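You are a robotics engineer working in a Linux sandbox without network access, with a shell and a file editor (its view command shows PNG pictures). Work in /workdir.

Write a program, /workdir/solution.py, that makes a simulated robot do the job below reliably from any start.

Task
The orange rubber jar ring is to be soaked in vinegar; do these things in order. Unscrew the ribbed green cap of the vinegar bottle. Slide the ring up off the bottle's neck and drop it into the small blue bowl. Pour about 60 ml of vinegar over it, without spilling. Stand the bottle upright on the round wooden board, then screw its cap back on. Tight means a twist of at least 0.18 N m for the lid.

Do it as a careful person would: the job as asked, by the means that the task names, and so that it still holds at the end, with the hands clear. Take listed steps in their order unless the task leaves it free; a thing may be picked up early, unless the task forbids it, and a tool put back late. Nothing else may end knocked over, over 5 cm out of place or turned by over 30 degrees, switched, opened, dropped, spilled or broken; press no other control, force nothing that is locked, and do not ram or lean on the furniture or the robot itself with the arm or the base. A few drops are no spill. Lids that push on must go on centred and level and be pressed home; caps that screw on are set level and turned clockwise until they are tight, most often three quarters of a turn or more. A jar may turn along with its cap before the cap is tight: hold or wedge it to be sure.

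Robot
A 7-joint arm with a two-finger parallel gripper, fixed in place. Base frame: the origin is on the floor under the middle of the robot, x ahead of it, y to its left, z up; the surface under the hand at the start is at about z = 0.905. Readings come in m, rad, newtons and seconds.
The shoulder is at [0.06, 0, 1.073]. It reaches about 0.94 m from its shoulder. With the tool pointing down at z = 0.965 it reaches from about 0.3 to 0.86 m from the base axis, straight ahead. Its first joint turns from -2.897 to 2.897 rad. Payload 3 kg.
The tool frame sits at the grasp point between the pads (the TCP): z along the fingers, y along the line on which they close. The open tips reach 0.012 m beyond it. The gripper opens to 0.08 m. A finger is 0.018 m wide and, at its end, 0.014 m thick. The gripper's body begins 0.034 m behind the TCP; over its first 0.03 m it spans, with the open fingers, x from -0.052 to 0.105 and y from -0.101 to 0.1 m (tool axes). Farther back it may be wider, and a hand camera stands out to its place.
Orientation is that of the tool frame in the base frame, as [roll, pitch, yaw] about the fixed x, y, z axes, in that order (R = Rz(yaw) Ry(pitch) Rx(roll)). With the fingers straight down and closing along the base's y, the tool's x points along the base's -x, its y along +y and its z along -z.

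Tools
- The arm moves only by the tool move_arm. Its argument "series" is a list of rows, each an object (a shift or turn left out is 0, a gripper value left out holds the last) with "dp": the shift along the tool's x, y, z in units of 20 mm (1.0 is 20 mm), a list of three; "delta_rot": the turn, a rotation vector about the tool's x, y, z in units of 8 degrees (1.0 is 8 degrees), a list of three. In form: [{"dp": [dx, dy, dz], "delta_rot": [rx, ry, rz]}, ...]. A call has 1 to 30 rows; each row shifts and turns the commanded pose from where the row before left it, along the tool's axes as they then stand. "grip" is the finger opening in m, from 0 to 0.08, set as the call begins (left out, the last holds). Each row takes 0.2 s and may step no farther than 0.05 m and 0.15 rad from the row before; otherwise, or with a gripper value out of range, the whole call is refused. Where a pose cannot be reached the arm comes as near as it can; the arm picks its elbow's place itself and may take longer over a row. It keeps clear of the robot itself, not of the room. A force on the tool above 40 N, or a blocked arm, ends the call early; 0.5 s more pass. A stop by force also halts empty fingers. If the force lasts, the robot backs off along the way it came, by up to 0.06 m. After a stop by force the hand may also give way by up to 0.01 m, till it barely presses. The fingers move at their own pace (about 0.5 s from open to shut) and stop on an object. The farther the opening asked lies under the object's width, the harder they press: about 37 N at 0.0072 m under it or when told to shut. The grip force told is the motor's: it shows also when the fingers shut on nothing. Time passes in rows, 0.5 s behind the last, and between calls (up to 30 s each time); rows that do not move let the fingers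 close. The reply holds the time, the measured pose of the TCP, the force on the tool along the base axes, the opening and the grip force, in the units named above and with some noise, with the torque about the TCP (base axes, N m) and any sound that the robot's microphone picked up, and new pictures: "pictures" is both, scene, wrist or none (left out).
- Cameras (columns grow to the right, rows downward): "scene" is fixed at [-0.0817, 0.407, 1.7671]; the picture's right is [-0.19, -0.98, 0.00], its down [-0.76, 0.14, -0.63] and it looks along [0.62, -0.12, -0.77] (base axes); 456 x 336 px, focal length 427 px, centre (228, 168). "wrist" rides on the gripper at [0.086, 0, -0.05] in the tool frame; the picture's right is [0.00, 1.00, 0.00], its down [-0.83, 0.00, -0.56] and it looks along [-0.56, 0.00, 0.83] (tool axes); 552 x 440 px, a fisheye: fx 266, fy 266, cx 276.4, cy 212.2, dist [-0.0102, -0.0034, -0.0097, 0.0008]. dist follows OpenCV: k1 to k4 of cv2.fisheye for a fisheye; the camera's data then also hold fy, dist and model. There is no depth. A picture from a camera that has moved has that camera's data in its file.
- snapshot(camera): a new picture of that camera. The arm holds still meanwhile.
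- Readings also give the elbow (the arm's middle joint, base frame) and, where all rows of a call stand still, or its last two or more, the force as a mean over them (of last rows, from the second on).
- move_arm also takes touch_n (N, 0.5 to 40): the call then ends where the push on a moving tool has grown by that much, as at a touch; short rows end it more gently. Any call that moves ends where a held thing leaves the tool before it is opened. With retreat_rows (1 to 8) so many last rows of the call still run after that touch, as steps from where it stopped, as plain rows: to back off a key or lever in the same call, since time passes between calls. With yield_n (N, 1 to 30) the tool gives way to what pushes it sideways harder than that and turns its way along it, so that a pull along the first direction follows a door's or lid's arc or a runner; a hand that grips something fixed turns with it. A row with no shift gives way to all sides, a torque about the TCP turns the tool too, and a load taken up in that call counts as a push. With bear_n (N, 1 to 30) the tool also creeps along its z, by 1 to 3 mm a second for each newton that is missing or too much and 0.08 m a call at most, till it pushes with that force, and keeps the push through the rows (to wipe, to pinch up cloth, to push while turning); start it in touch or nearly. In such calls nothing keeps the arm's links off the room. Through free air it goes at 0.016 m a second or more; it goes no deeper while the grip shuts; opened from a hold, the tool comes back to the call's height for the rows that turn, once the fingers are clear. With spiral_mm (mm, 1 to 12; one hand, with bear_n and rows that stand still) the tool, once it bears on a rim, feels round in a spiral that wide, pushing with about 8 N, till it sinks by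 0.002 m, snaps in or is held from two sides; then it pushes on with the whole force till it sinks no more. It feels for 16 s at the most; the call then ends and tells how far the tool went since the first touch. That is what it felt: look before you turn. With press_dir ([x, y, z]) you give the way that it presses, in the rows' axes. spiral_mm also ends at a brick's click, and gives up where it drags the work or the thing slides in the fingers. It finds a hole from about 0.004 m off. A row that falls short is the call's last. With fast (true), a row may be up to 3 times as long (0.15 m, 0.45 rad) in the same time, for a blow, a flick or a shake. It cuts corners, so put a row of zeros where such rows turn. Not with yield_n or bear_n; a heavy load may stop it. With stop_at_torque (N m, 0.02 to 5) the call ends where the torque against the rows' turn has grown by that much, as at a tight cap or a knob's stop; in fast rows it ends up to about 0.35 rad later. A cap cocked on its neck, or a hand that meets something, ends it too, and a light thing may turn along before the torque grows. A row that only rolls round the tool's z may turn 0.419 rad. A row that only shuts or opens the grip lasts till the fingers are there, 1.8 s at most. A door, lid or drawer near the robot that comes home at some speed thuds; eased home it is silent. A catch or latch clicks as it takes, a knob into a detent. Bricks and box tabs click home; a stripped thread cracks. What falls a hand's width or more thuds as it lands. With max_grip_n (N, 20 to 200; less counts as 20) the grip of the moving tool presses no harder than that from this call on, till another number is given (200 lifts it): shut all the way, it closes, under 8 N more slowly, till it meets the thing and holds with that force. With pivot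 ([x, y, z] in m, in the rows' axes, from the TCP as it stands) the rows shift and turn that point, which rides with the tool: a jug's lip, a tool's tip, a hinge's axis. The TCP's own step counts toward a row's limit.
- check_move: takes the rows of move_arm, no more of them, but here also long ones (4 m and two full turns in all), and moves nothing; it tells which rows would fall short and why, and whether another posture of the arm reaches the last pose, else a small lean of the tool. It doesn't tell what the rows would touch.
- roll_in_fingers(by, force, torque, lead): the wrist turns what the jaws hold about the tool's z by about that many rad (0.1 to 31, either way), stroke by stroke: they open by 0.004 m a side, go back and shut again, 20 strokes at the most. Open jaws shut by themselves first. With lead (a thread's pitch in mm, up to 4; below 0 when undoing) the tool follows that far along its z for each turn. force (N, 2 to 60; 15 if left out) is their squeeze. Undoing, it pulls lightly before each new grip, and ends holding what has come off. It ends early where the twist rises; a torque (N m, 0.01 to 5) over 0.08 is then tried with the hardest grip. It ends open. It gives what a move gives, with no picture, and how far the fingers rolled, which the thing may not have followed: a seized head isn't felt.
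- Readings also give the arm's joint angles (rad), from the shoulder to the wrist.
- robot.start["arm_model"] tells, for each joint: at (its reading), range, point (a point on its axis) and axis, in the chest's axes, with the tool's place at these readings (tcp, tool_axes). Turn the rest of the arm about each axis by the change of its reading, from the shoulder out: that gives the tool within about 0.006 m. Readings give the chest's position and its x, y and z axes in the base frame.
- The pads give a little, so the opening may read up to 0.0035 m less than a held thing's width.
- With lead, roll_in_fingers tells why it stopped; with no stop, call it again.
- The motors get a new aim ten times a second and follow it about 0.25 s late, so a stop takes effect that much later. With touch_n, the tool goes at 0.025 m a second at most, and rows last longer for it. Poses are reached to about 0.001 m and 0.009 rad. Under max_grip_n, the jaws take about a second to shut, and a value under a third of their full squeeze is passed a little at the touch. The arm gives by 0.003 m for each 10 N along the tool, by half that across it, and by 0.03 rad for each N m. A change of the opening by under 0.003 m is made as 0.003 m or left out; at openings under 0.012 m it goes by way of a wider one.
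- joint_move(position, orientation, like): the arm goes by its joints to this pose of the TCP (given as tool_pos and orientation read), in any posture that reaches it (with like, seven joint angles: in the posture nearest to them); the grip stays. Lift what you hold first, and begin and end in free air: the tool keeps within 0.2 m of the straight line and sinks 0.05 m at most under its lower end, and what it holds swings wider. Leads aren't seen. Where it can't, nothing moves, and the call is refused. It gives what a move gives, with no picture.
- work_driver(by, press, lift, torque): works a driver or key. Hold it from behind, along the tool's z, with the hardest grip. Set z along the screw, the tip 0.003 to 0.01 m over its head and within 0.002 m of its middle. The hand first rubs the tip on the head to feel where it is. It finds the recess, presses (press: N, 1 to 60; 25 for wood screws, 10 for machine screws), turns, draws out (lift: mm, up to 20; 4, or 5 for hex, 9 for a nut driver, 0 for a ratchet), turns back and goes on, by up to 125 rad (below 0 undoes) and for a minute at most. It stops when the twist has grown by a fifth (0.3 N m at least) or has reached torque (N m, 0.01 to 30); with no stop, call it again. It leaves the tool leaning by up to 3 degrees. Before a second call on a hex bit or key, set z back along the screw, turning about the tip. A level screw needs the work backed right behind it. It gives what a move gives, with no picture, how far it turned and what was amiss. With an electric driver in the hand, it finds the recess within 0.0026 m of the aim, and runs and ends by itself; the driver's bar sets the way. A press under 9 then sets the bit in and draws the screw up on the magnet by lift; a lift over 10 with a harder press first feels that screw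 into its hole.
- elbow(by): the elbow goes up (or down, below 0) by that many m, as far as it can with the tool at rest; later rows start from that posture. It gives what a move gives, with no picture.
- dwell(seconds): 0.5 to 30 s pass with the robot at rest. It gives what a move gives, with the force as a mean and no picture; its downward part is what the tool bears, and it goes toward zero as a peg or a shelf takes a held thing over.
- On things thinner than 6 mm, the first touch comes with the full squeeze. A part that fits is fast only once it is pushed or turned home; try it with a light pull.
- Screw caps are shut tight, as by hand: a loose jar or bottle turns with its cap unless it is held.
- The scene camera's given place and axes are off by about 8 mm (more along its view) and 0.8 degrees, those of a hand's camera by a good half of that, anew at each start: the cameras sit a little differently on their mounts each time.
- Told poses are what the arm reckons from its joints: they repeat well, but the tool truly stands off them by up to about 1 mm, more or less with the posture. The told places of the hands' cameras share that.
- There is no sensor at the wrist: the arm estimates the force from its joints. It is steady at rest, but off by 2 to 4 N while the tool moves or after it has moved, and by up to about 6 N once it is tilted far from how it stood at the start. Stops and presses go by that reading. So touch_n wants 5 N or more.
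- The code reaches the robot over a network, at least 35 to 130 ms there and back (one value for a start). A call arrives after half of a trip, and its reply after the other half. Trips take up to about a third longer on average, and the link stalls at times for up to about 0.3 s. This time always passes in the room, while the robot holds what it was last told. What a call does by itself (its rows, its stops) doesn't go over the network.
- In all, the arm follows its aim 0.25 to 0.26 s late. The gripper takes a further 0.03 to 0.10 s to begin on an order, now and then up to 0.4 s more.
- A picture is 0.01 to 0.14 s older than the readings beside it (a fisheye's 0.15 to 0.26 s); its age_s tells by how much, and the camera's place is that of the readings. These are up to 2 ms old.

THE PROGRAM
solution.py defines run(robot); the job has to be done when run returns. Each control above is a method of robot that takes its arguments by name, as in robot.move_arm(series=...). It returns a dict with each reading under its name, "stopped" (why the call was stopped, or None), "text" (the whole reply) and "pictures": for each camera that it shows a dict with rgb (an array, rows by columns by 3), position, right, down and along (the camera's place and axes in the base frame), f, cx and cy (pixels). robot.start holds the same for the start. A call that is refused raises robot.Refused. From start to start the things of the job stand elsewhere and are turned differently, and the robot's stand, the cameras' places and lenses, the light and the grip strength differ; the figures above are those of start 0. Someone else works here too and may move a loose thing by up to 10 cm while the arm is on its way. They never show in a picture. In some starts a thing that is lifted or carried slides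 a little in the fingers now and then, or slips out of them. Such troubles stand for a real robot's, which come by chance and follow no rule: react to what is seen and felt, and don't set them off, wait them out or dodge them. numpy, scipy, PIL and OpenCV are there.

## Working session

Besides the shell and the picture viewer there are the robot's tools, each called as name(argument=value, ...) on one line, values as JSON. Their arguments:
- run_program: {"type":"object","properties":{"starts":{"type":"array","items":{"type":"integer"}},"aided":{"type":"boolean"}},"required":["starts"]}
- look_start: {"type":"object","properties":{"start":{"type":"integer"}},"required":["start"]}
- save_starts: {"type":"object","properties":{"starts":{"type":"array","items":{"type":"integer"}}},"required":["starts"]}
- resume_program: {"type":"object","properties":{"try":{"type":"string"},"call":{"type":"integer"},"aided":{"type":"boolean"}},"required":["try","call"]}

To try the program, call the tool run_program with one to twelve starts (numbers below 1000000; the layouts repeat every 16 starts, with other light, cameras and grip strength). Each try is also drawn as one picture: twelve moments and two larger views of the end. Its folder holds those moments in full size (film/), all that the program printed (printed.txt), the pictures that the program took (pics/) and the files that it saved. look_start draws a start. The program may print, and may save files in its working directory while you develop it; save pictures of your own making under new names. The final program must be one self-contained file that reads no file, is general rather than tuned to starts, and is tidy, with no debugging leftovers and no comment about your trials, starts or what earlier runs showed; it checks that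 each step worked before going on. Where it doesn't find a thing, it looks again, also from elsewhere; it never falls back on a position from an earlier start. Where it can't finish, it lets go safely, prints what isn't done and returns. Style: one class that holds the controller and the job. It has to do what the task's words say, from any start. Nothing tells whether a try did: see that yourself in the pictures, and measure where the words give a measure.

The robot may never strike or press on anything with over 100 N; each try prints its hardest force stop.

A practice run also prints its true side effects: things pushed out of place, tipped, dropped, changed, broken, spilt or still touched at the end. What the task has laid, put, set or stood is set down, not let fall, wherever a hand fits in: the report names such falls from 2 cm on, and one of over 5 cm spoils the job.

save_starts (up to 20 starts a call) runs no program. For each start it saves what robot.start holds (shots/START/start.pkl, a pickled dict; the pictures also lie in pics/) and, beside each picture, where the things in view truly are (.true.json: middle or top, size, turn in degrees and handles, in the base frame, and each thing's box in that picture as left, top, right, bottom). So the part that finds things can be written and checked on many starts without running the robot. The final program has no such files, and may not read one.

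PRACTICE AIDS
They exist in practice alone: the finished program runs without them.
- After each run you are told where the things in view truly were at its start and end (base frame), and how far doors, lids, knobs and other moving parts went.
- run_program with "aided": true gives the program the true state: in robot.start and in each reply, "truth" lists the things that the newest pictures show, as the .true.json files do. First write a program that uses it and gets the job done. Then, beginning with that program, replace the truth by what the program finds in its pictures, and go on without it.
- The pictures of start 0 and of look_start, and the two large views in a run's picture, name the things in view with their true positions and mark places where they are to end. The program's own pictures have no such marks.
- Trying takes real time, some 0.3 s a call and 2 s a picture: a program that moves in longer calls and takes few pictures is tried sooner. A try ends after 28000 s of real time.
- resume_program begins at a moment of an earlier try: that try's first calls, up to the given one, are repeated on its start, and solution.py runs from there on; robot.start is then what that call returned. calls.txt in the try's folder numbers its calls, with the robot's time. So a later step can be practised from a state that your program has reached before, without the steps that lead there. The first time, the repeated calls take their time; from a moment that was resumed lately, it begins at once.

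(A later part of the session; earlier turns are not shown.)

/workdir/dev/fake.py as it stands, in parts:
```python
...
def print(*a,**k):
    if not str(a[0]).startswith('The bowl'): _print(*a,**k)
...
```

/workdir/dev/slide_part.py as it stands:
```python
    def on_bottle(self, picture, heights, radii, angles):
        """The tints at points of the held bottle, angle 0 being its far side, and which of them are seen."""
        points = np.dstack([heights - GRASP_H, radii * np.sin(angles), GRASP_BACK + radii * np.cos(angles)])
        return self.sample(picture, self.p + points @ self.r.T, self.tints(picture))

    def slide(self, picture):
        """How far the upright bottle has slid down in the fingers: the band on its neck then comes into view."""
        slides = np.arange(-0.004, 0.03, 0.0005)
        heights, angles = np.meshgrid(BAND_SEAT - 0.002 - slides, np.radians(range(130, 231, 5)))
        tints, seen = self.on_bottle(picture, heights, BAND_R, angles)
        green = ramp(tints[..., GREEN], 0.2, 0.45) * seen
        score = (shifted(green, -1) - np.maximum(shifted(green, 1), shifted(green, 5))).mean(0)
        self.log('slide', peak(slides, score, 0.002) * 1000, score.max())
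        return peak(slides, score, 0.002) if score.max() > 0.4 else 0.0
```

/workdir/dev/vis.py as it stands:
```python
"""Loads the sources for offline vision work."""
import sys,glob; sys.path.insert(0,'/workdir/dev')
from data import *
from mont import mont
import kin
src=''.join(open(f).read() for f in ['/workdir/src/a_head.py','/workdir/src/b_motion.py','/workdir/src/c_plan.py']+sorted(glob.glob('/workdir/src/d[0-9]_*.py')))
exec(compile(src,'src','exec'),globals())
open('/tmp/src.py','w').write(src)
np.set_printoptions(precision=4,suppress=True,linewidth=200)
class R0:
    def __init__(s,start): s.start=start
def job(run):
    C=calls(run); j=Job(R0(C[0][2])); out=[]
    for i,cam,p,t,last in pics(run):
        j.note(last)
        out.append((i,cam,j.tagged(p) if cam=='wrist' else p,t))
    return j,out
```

run_program(starts=[491,492,500,501,502,503,504,505,506,507,508,509])

```text
start 491: the program ran to its end; ended at 404 s after 262 calls; force stops 0; side effects: none; picture: runs/059_start491/film.png
truly, at the start (base frame, m): condiment bottle middle [0.459, 0.248, 1.021], turned 18.0 degrees; rubber jar seal middle [0.459, 0.248, 1.077], turned 18.0 degrees; small bowl middle [0.509, 0.42, 0.938], turned 82.0 degrees; round cheese board middle [0.671, 0.247, 0.912], turned 41.0 degrees; lid middle [0.459, 0.248, 1.132], turned 18.0 degrees
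truly, at the end (base frame, m): condiment bottle middle [0.672, 0.244, 1.035], turned -154.0 degrees; small bowl middle [0.509, 0.42, 0.938], turned 82.0 degrees; round cheese board middle [0.671, 0.248, 0.912], turned 40.0 degrees; lid middle [0.672, 0.244, 1.146], turned -99.0 degrees
The bowl holds about 58 ml.
The job is done.

start 492: the program ran to its end; ended at 370 s after 237 calls; force stops 0; side effects: none; picture: runs/059_start492/film.png
truly, at the start (base frame, m): condiment bottle middle [0.291, 0.408, 1.021], turned 116.0 degrees; rubber jar seal middle [0.291, 0.408, 1.077], turned 116.0 degrees; small bowl middle [0.426, 0.654, 0.938], turned 95.0 degrees; round cheese board middle [0.462, 0.309, 0.912], turned 168.0 degrees; lid middle [0.291, 0.408, 1.132], turned 116.0 degrees
truly, at the end (base frame, m): condiment bottle middle [0.461, 0.315, 1.035], turned 6.0 degrees; small bowl middle [0.426, 0.654, 0.938], turned 95.0 degrees; round cheese board middle [0.462, 0.31, 0.912], turned 167.0 degrees; lid middle [0.461, 0.315, 1.146], turned -131.0 degrees
The bowl holds about 55 ml.
The job is done.

start 500: the program ran to its end; ended at 447 s after 322 calls; force stops 0; side effects: none; picture: runs/059_start500/film.png
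truly, at the start (base frame, m): condiment bottle middle [0.537, 0.458, 1.021], turned 174.0 degrees; rubber jar seal middle [0.537, 0.458, 1.077], turned 174.0 degrees; small bowl middle [0.276, 0.497, 0.938], turned -102.0 degrees; round cheese board middle [0.672, 0.375, 0.912], turned 46.0 degrees; lid middle [0.537, 0.458, 1.132], turned 174.0 degrees
truly, at the end (base frame, m): condiment bottle middle [0.676, 0.371, 1.035], turned 56.0 degrees; small bowl middle [0.276, 0.497, 0.938], turned -102.0 degrees; round cheese board middle [0.673, 0.374, 0.912], turned 45.0 degrees; lid middle [0.676, 0.371, 1.146], turned 63.0 degrees
The bowl holds about 59 ml.
The job is done.

start 501: the program ran to its end; ended at 380 s after 260 calls; force stops 0; side effects: none; picture: runs/059_start501/film.png
truly, at the start (base frame, m): condiment bottle middle [0.75, 0.145, 1.021], turned 95.0 degrees; rubber jar seal middle [0.75, 0.145, 1.077], turned 95.0 degrees; small bowl middle [0.556, 0.128, 0.938], turned 55.0 degrees; round cheese board middle [0.579, -0.181, 0.912], turned -70.0 degrees
truly, at the end (base frame, m): condiment bottle middle [0.579, -0.185, 1.035], turned -71.0 degrees; small bowl middle [0.556, 0.128, 0.938], turned 55.0 degrees; round cheese board middle [0.58, -0.181, 0.912], turned -71.0 degrees; lid middle [0.579, -0.185, 1.146], turned -64.0 degrees
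The bowl holds about 65 ml.
The job is done.

start 502: the program ran to its end; ended at 477 s after 364 calls; force stops 0; side effects: none; picture: runs/059_start502/film.png
truly, at the start (base frame, m): condiment bottle middle [0.491, 0.613, 1.021], turned 8.0 degrees; rubber jar seal middle [0.491, 0.613, 1.077], turned 8.0 degrees; small bowl middle [0.473, 0.408, 0.938], turned 11.0 degrees; round cheese board middle [0.77, 0.36, 0.912], turned -23.0 degrees; lid middle [0.491, 0.613, 1.132], turned 8.0 degrees
truly, at the end (base frame, m): condiment bottle middle [0.769, 0.366, 1.035], turned 163.0 degrees; small bowl middle [0.473, 0.408, 0.938], turned 11.0 degrees; round cheese board middle [0.77, 0.361, 0.912], turned -25.0 degrees; lid middle [0.769, 0.366, 1.146], turned 159.0 degrees
The bowl holds about 57 ml.
The job is done.

start 503: the program ran to its end; ended at 482 s after 323 calls; force stops 0; side effects: none; picture: runs/059_start503/film.png
truly, at the start (base frame, m): condiment bottle middle [0.622, 0.069, 1.021], turned 131.0 degrees; rubber jar seal middle [0.622, 0.069, 1.077], turned 131.0 degrees; small bowl middle [0.699, 0.221, 0.938], turned 53.0 degrees; round cheese board middle [0.733, -0.294, 0.912], turned -7.0 degrees; lid middle [0.622, 0.069, 1.132], turned 131.0 degrees
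truly, at the end (base frame, m): condiment bottle middle [0.734, -0.292, 1.035], turned -117.0 degrees; small bowl middle [0.699, 0.221, 0.938], turned 53.0 degrees; round cheese board middle [0.733, -0.294, 0.912], turned -8.0 degrees; lid middle [0.734, -0.292, 1.146], turned -112.0 degrees
The bowl holds about 59 ml.
The job is done.

start 504: the program ran to its end; ended at 375 s after 255 calls; force stops 0; side effects: none; picture: runs/059_start504/film.png
truly, at the start (base frame, m): condiment bottle middle [0.576, 0.382, 1.021], turned 23.0 degrees; rubber jar seal middle [0.576, 0.382, 1.077], turned 23.0 degrees; small bowl middle [0.439, 0.424, 0.938], turned 131.0 degrees; round cheese board middle [0.576, 0.154, 0.912], turned 131.0 degrees; lid middle [0.576, 0.382, 1.132], turned 23.0 degrees
truly, at the end (base frame, m): condiment bottle middle [0.574, 0.155, 1.035], turned -108.0 degrees; small bowl middle [0.439, 0.424, 0.938], turned 131.0 degrees; round cheese board middle [0.576, 0.154, 0.912], turned 130.0 degrees; lid middle [0.574, 0.155, 1.146], turned -64.0 degrees
The bowl holds about 58 ml.
The job is done.

start 505: the program ran to its end; ended at 392 s after 267 calls; force stops 0; side effects: none; picture: runs/059_start505/film.png
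truly, at the start (base frame, m): condiment bottle middle [0.355, 0.379, 1.021], turned -164.0 degrees; rubber jar seal middle [0.355, 0.379, 1.077], turned -164.0 degrees; small bowl middle [0.437, 0.578, 0.938], turned 111.0 degrees; round cheese board middle [0.65, 0.391, 0.912], turned 104.0 degrees; lid middle [0.355, 0.379, 1.132], turned -164.0 degrees
truly, at the end (base frame, m): condiment bottle middle [0.658, 0.388, 1.035], turned -11.0 degrees; small bowl middle [0.437, 0.578, 0.938], turned 111.0 degrees; round cheese board middle [0.651, 0.391, 0.912], turned 103.0 degrees; lid middle [0.658, 0.388, 1.146], turned -85.0 degrees
The bowl holds about 56 ml.
The job is done.

start 506: the program ran to its end; ended at 432 s after 306 calls; force stops 0; side effects: none; picture: runs/059_start506/film.png
truly, at the start (base frame, m): condiment bottle middle [0.584, 0.641, 1.021], turned -169.0 degrees; rubber jar seal middle [0.584, 0.641, 1.077], turned -169.0 degrees; small bowl middle [0.303, 0.512, 0.938], turned -8.0 degrees; round cheese board middle [0.679, 0.341, 0.912], turned 56.0 degrees
truly, at the end (base frame, m): condiment bottle middle [0.688, 0.335, 1.035], turned 39.0 degrees; small bowl middle [0.303, 0.512, 0.938], turned -8.0 degrees; round cheese board middle [0.68, 0.341, 0.912], turned 55.0 degrees; lid middle [0.688, 0.335, 1.146], turned 166.0 degrees
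The bowl holds about 60 ml.
The job is done.

start 507: the program ran to its end; ended at 351 s after 237 calls; force stops 0; side effects: none; picture: runs/059_start507/film.png
truly, at the start (base frame, m): condiment bottle middle [0.459, 0.248, 1.021], turned 18.0 degrees; rubber jar seal middle [0.459, 0.248, 1.077], turned 18.0 degrees; small bowl middle [0.509, 0.42, 0.938], turned 82.0 degrees; round cheese board middle [0.671, 0.247, 0.912], turned 41.0 degrees; lid middle [0.459, 0.248, 1.132], turned 18.0 degrees
truly, at the end (base frame, m): condiment bottle middle [0.672, 0.242, 1.035], turned -162.0 degrees; small bowl middle [0.509, 0.42, 0.938], turned 82.0 degrees; round cheese board middle [0.671, 0.247, 0.912], turned 40.0 degrees; lid middle [0.672, 0.242, 1.146], turned 147.0 degrees
The bowl holds about 58 ml.
The job is done.

start 508: the program ran to its end; ended at 393 s after 253 calls; force stops 0; side effects: none; picture: runs/059_start508/film.png
truly, at the start (base frame, m): condiment bottle middle [0.291, 0.408, 1.021], turned 116.0 degrees; rubber jar seal middle [0.291, 0.408, 1.077], turned 116.0 degrees; small bowl middle [0.426, 0.654, 0.938], turned 95.0 degrees; round cheese board middle [0.462, 0.309, 0.912], turned 168.0 degrees; lid middle [0.291, 0.408, 1.132], turned 116.0 degrees
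truly, at the end (base frame, m): condiment bottle middle [0.46, 0.312, 1.035], turned -10.0 degrees; small bowl middle [0.426, 0.654, 0.938], turned 95.0 degrees; round cheese board middle [0.462, 0.309, 0.912], turned 168.0 degrees; lid middle [0.46, 0.312, 1.146], turned -130.0 degrees
The bowl holds about 58 ml.
The job is done.

start 509: the program ran to its end; ended at 341 s after 233 calls; force stops 0; side effects: none; picture: runs/059_start509/film.png
truly, at the start (base frame, m): condiment bottle middle [0.392, 0.301, 1.021], turned -114.0 degrees; rubber jar seal middle [0.392, 0.301, 1.077], turned -114.0 degrees; small bowl middle [0.487, 0.545, 0.938], turned -168.0 degrees; round cheese board middle [0.704, 0.268, 0.912], turned -116.0 degrees; lid middle [0.392, 0.301, 1.132], turned -114.0 degrees
truly, at the end (base frame, m): condiment bottle middle [0.705, 0.27, 1.035], turned 139.0 degrees; small bowl middle [0.487, 0.545, 0.938], turned -168.0 degrees; round cheese board middle [0.704, 0.268, 0.912], turned -117.0 degrees; lid middle [0.705, 0.27, 1.146], turned 11.0 degrees
The bowl holds about 61 ml.
The job is done.
```

```bash
cd /workdir && cp solution.py old/final_059.py && cp -r src src_059 && (python3 dev/t_check.py 059 2>&1 | tail -30); for d in runs/059_*; do echo "== $d: $(cat $d/printed.txt | tr '\n' '|' | cut -c1-400)"; done; ls runs/059_start500 runs/059_start500/film; cat dev/t_pools.py | head -40
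```

```text
059_start491 full 370 s0.73 [tint 27 edge None level 26 (raw 26 slide 0 s0.89)] [tint 49 edge 49 level 49 (raw 49 slide 0 s0.92)] [tint 58 edge 57 level 58 (raw 58 slide 0 s0.95)] | 58 ml
059_start492 full 405 s0.77 [tint 40 edge None level 42 (raw 42 slide 0 s0.89)] [tint 54 edge None level 53 (raw 53 slide 0 s0.89)] [tint 57 edge 54 level 56 (raw 56 slide 0 s0.85)] | 55 ml
059_start500 full 415 s0.98 [tint 34 edge None level 33 (raw 33 slide 0 s0.94)] [tint 55 edge 51 level 49 (raw 49 slide 0 s0.96)] [tint 61 edge 58 level 56 (raw 56 slide 0 s0.94)] | 59 ml
059_start501 full 423 s0.77 [tint 40 edge None level 41 (raw 41 slide 0 s0.81)] [tint 54 edge None level 54 (raw 54 slide 0 s0.78)] [tint 70 edge 42 level 64 (raw 64 slide 0 s0.89)] | 65 ml
059_start502 full 428 s0.96 [tint 35 edge None level 36 (raw 36 slide 0 s0.94)] [tint 57 edge 49 level 50 (raw 50 slide 0 s0.89)] [tint 62 edge 54 level 57 (raw 57 slide 0 s0.90)] | 57 ml
059_start503 full 396 s0.94 [tint 24 edge None level 27 (raw 26 slide -0 s0.86)] [tint 45 edge 40 level 44 (raw 43 slide -0 s0.87)] [tint 52 edge 48 level 49 (raw 48 slide -0 s0.84)] [tint 59 edge 55 level 59 (raw 58 slide -0 s0.84)] | 59 ml
059_start504 full 362 s0.93 [tint 39 edge None level 42 (raw 42 slide 0 s0.96)] [tint 61 edge 58 level 57 (raw 57 slide 0 s0.93)] | 58 ml
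059_start505 full 377 s0.69 [tint 28 edge None level 23 (raw 23 slide 0 s0.82)] [tint 55 edge 50 level 50 (raw 50 slide 0 s0.51)] [tint 60 edge 56 level 54 (raw 54 slide 0 s0.61)] | 56 ml
059_start506 full 330 s0.76 [tint 41 edge None level 39 (raw 42 slide 1 s0.71)] [tint 60 edge 60 level 56 (raw 59 slide 1 s0.77)] | 60 ml
059_start507 full 320 s0.72 [tint 39 edge None level 35 (raw 48 slide 5 s0.93)] [tint 58 edge 51 level 49 (raw 62 slide 5 s0.94)] | 58 ml
059_start508 full 442 s0.83 [tint 38 edge 37 level 34 (raw 39 slide 2 s0.86)] [tint 55 edge 53 level 47 (raw 53 slide 2 s0.76)] [tint 58 edge 55 level 51 (raw 57 slide 2 s0.66)] | 58 ml
059_start509 full 348 s0.94 [tint 35 edge None level 39 (raw 39 slide 0 s0.98)] [tint 61 edge 62 level 62 (raw 62 slide 0 s0.94)] | 61 ml
== runs/059_start491: The bowl holds about 58 ml.|The job is done.|
== runs/059_start492: The bowl holds about 55 ml.|The job is done.|
== runs/059_start500: The bowl holds about 59 ml.|The job is done.|
== runs/059_start501: The bowl holds about 65 ml.|The job is done.|
== runs/059_start502: The bowl holds about 57 ml.|The job is done.|
== runs/059_start503: The bowl holds about 59 ml.|The job is done.|
== runs/059_start504: The bowl holds about 58 ml.|The job is done.|
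== runs/059_start505: The bowl holds about 56 ml.|The job is done.|
== runs/059_start506: The bowl holds about 60 ml.|The job is done.|
== runs/059_start507: The bowl holds about 58 ml.|The job is done.|
== runs/059_start508: The bowl holds about 58 ml.|The job is done.|
== runs/059_start509: The bowl holds about 61 ml.|The job is done.|
runs/059_start500:
calls.txt
film
film.png
pics
printed.txt
solution.py

runs/059_start500/film:
00_0s.png
01_25s.png
02_51s.png
03_76s.png
04_100s.png
05_125s.png
06_167s.png
07_210s.png
08_247s.png
09_298s.png
10_368s.png
11_447s.png
from replay import *
tiles=[]
for pre in sys.argv[1:]:
  for d in sorted(glob.glob(f'/workdir/runs/{pre}*')):
    j,ms=rebuilt(d); before,after=pour_looks(ms)
    k=after[-1]-1
    p,r,_=ms[k]['hand']; side=r[:,0]*[1,1,0]; side/=np.linalg.norm(side)
    j.place={'bowl':at(p+0.132*side+0.11*r[:,2],j.table)}; j.see('bowl',ms[k])
    b=j.place['bowl']; cam=np.array(ms[k]['position']); f=(b-cam)*[1,1,0]; f/=np.linalg.norm(f); s=np.cross(f,UP)
    g=np.arange(-0.075,0.075,0.0003333)[:450]; U,V=np.meshgrid(g,-g)
    pts=b+UP*0.0255+U[...,None]*s+V[...,None]*f
    rgb,_=j.sample(ms[k],pts,ms[k]['rgb'].astype(np.float32))
    im=Image.fromarray(np.uint8(np.clip(rgb*1.3,0,255))); dr=ImageDraw.Draw(im)
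    R=0.0441/0.0003333
    for a in np.radians(range(0,360,10)): x,y=225+R*np.cos(a),225+R*np.sin(a); dr.ellipse((x-1,y-1,x+1,y+1),fill=(0,255,255))
    dr.text((4,4),os.path.basename(d)+' table %.4f'%j.table,fill=(255,255,0)); tiles.append(np.array(im))
while len(tiles)%4: tiles.append(tiles[0]*0)
Image.fromarray(np.vstack([np.hstack(tiles[k:k+4]) for k in range(0,len(tiles),4)])).save('/tmp/m.png')
```

```bash
cd /workdir && python3 dev/t_pools.py 059 && python3 - <<'E'
from PIL import Image, ImageDraw
import glob,os
t=[]
for d in sorted(glob.glob('/workdir/runs/059_*')):
    f=sorted(glob.glob(d+'/film/*.png'))[-1]
    im=Image.open(f).convert('RGB'); 
    im=im.resize((480,int(480*im.height/im.width)))
    ImageDraw.Draw(im).text((4,4),os.path.basename(d),fill=(255,255,0)); t.append(im)
w,h=t[0].size
M=Image.new('RGB',(4*w,3*h))
for k,im in enumerate(t): M.paste(im,((k%4)*w,(k//4)*h))
M.save('/tmp/ends.png'); print(M.size)
E
for d in runs/059_*; do echo "$d: $(grep -ciE 'left the tool|slid|slip|thud|crack' $d/calls.txt)"; done; head -5 runs/059_start502/calls.txt
```

```text
(1920, 900)
runs/059_start491: 0
runs/059_start492: 0
runs/059_start500: 0
runs/059_start501: 0
runs/059_start502: 0
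runs/059_start503: 0
runs/059_start504: 0
runs/059_start505: 0
runs/059_start506: 0
runs/059_start507: 0
runs/059_start508: 0
runs/059_start509: 0
1 5.1 s joint_move
2 6.0 s move_arm
3 8.9 s joint_move
4 9.8 s move_arm
5 12.7 s joint_move
```

View /tmp/m.png

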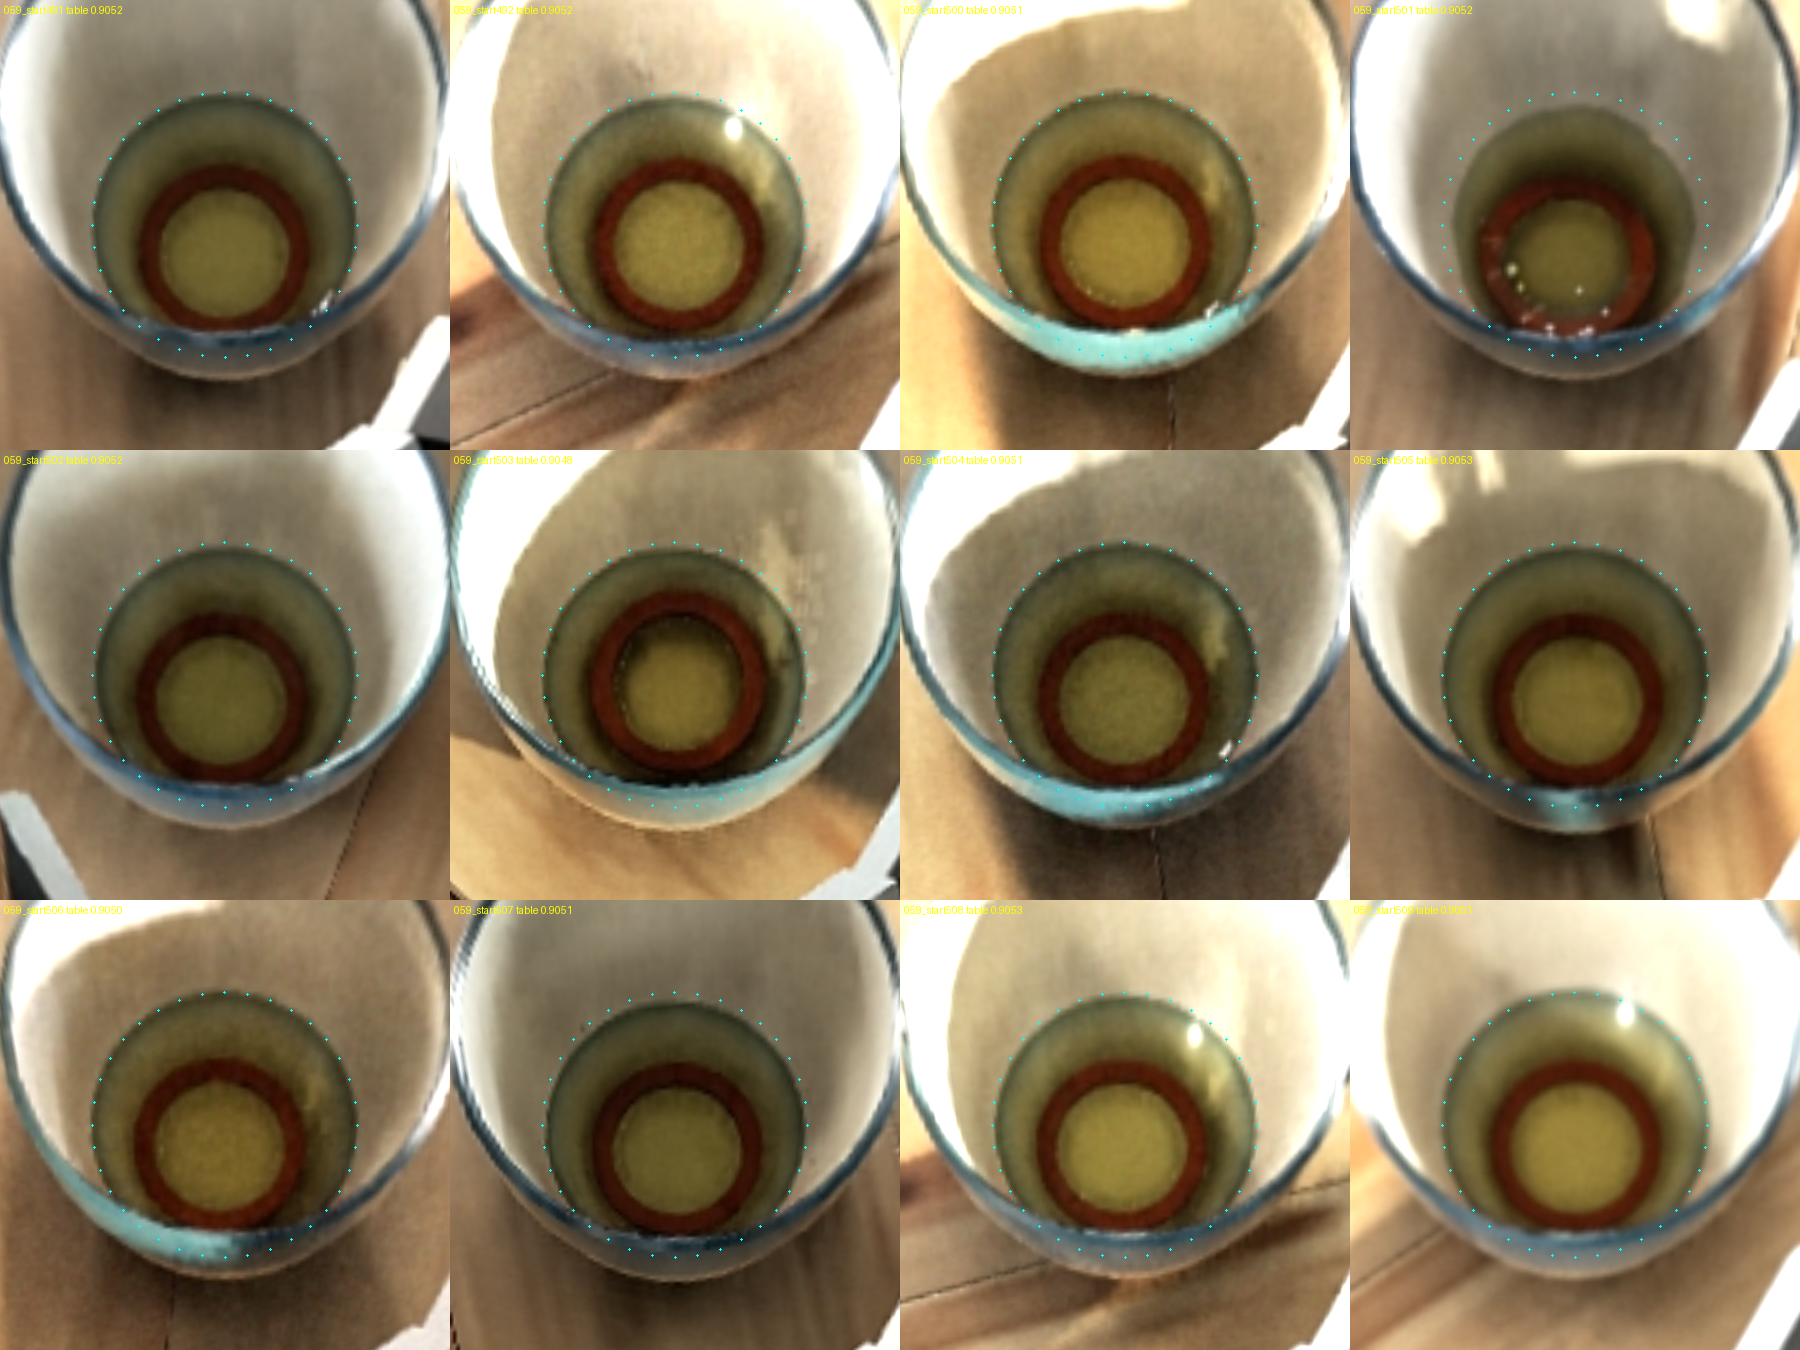

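View /tmp/ends.png

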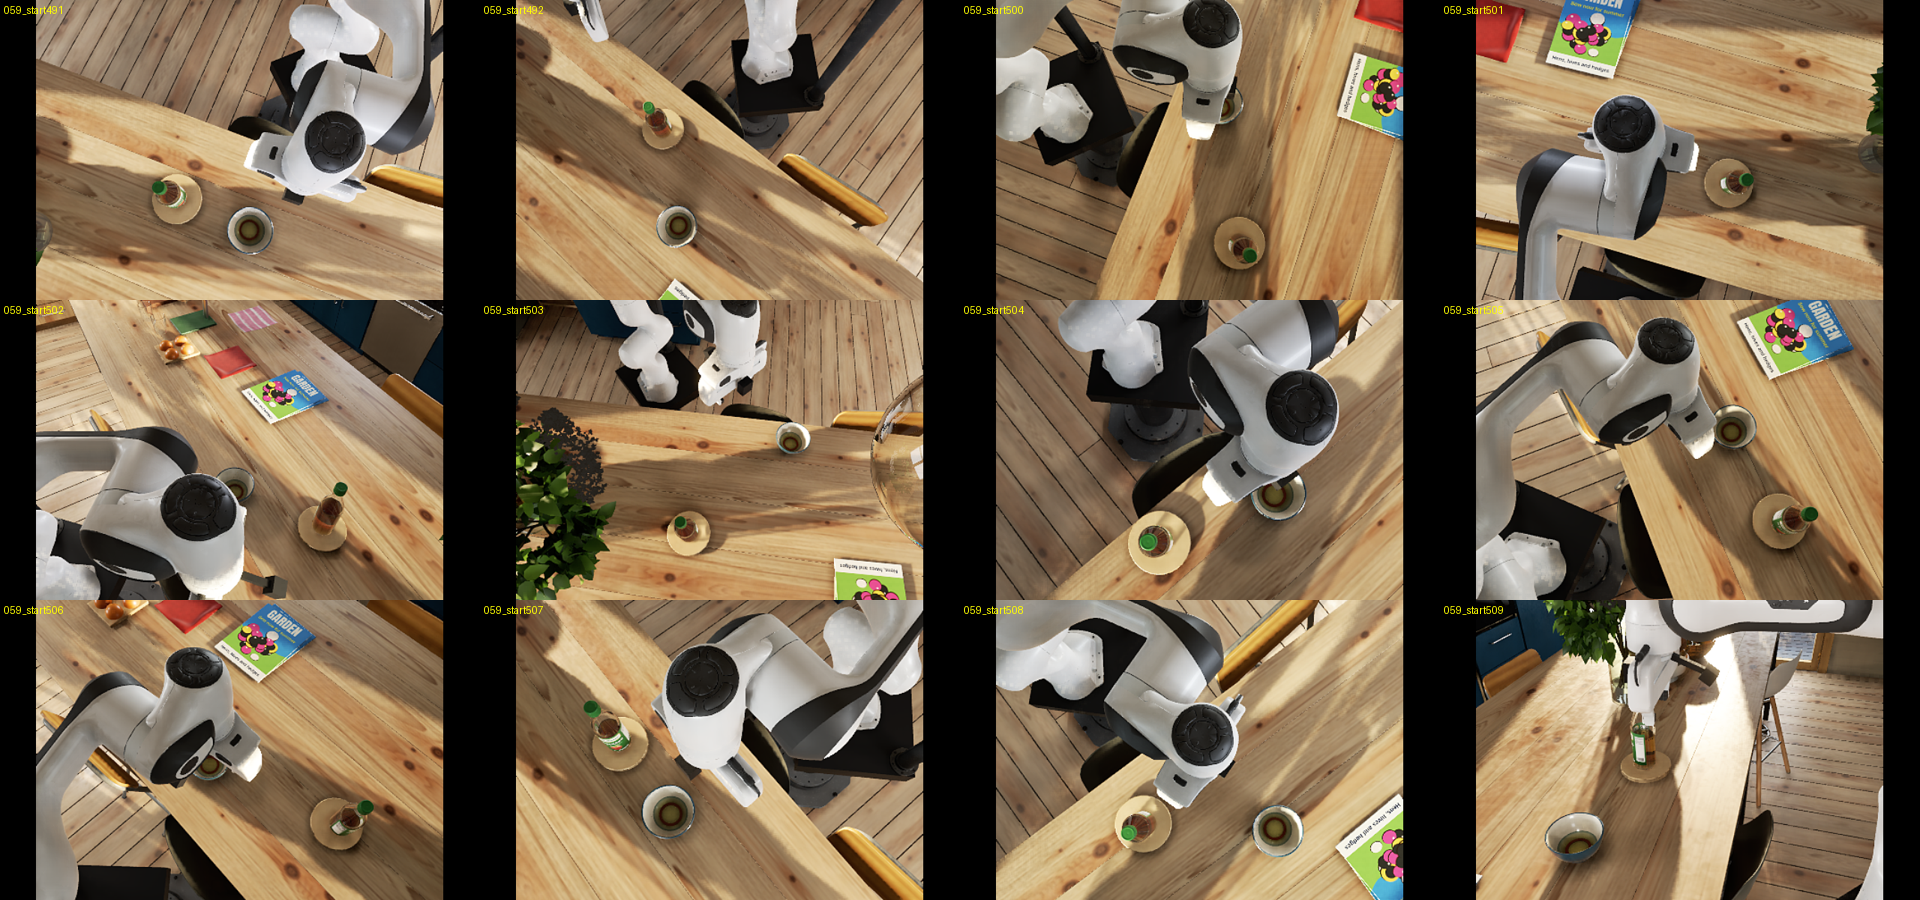

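```bash
cd /workdir && ls runs/059_start501/pics | grep png | tr '\n' ' '; cat dev/t_m.py; cat dev/t_list.py; cat dev/replay.py | head -70
```

```text
000_scene.png 000_wrist.png 002_wrist.png 005_wrist.png 007_wrist.png 010_wrist.png 012_wrist.png 015_wrist.png 017_wrist.png 020_wrist.png 022_wrist.png 026_wrist.png 029_wrist.png 031_wrist.png 065_wrist.png 067_wrist.png 070_wrist.png 091_wrist.png 093_wrist.png 096_wrist.png 110_wrist.png 123_wrist.png 128_wrist.png 131_wrist.png 143_wrist.png 145_wrist.png 152_wrist.png 156_wrist.png 159_wrist.png 163_wrist.png 168_wrist.png 173_wrist.png 177_scene.png 185_wrist.png 187_wrist.png 190_scene.png 197_wrist.png 199_wrist.png 202_scene.png 210_wrist.png 212_wrist.png 215_wrist.png 218_scene.png 225_wrist.png 230_wrist.png 232_wrist.png 234_wrist.png 243_wrist.png 245_wrist.png 247_wrist.png 271_wrist.png 273_wrist.png 275_wrist.png 297_wrist.png import sys,glob,numpy as np,cv2
from PIL import Image
out=sys.argv[1]; tiles=[]
for spec in sys.argv[2:]:
    run,ks=spec.split(':')
    for k in ks.split(','):
        im=np.array(Image.open(glob.glob(f'/workdir/runs/{run}/pics/{int(k):03d}_*.png')[0]).convert('RGB').resize((496,396)))
        cv2.putText(im,run[-3:]+' '+k,(4,20),0,0.6,(255,255,0),2); tiles.append(im)
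while len(tiles)%4: tiles.append(tiles[0]*0)
Image.fromarray(np.vstack([np.hstack(tiles[k:k+4]) for k in range(0,len(tiles),4)])).save(out)
from replay import *
d='/workdir/runs/'+sys.argv[1]; lo,hi=int(sys.argv[2]),int(sys.argv[3])
for f in sorted(glob.glob(d+'/pics/*.png')):
    k=int(os.path.basename(f)[:3])
    if not lo<=k<=hi: continue
    if 'scene' in f: print(k,'scene',end=' | '); continue
    m=load(f); p,r,_=m['hand']; print(k,p.round(3),'tilt %.0f up %.2f hd %.0f'%(np.degrees(np.arccos(-r[2,2])),r[2,0],np.degrees(np.arctan2(r[1,2],r[0,2]))),end=' | ')
print()
"""Jobs rebuilt from the saved pictures of unaided tries."""
from vis import *
import json,os,textwrap
from PIL import Image, ImageDraw
exec(textwrap.dedent(open('/workdir/dev/slide_part.py').read())); Job.on_bottle=on_bottle; Job.slide=slide
L={}; Job.log=lambda s,tag,*a:L.__setitem__(tag,a)
start=calls('044_start124')[0][2]
def load(f):
    m=json.load(open(f[:-4]+'.json')); m['rgb']=np.array(Image.open(f).convert('RGB')); m['file']=os.path.basename(f)
    A=np.array([m['right'],m['down'],m['along']]); T=np.array([[0,1,0],[-0.829,0,-0.559],[-0.559,0,0.829]])
    r=turn(unturn(A.T@T)); m['hand']=(np.array(m['position'])-r@[0.086,0,-0.05],r,0.08); return m
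def rebuilt(d):
    ms=[load(f) for f in sorted(glob.glob(d+'/pics/*_wrist.png'))]
    j=Job(R0(start)); n=next(k for k,m in enumerate(ms) if k>2 and m['hand'][0][2]<1.25)
    j.tints(ms[1]); key=os.path.basename(d); f='/tmp/cal_'+key+'.pkl'
    if not os.path.exists(f):
        j.calibrate(ms[:n], j.shoulder+0.6*way(j.bearing(ms[1]['hand'][0]))); pickle.dump((j.mount,j.table),open(f,'wb'))
    j.mount,j.table=pickle.load(open(f,'rb'))
    return j,ms
def pour_looks(ms):
    ps=[m['hand'] for m in ms]
    lev=[k for k,(p,r,_) in enumerate(ps) if r[2,0]>0.99 and (abs(p[2]-1.02)<0.006 or (abs(p[2]-1.105)<0.005 and abs(ps[k-1][1][2,0]-0.866)<0.02))]
    after=[k for k in lev if ps[k][0][2]>1.05]; before=[k for k in lev if k<after[0]][-1]
    for m in ms[before:after[-1]+1]: m['hand']=(*m['hand'][:2],0.064)
    return before,after
```

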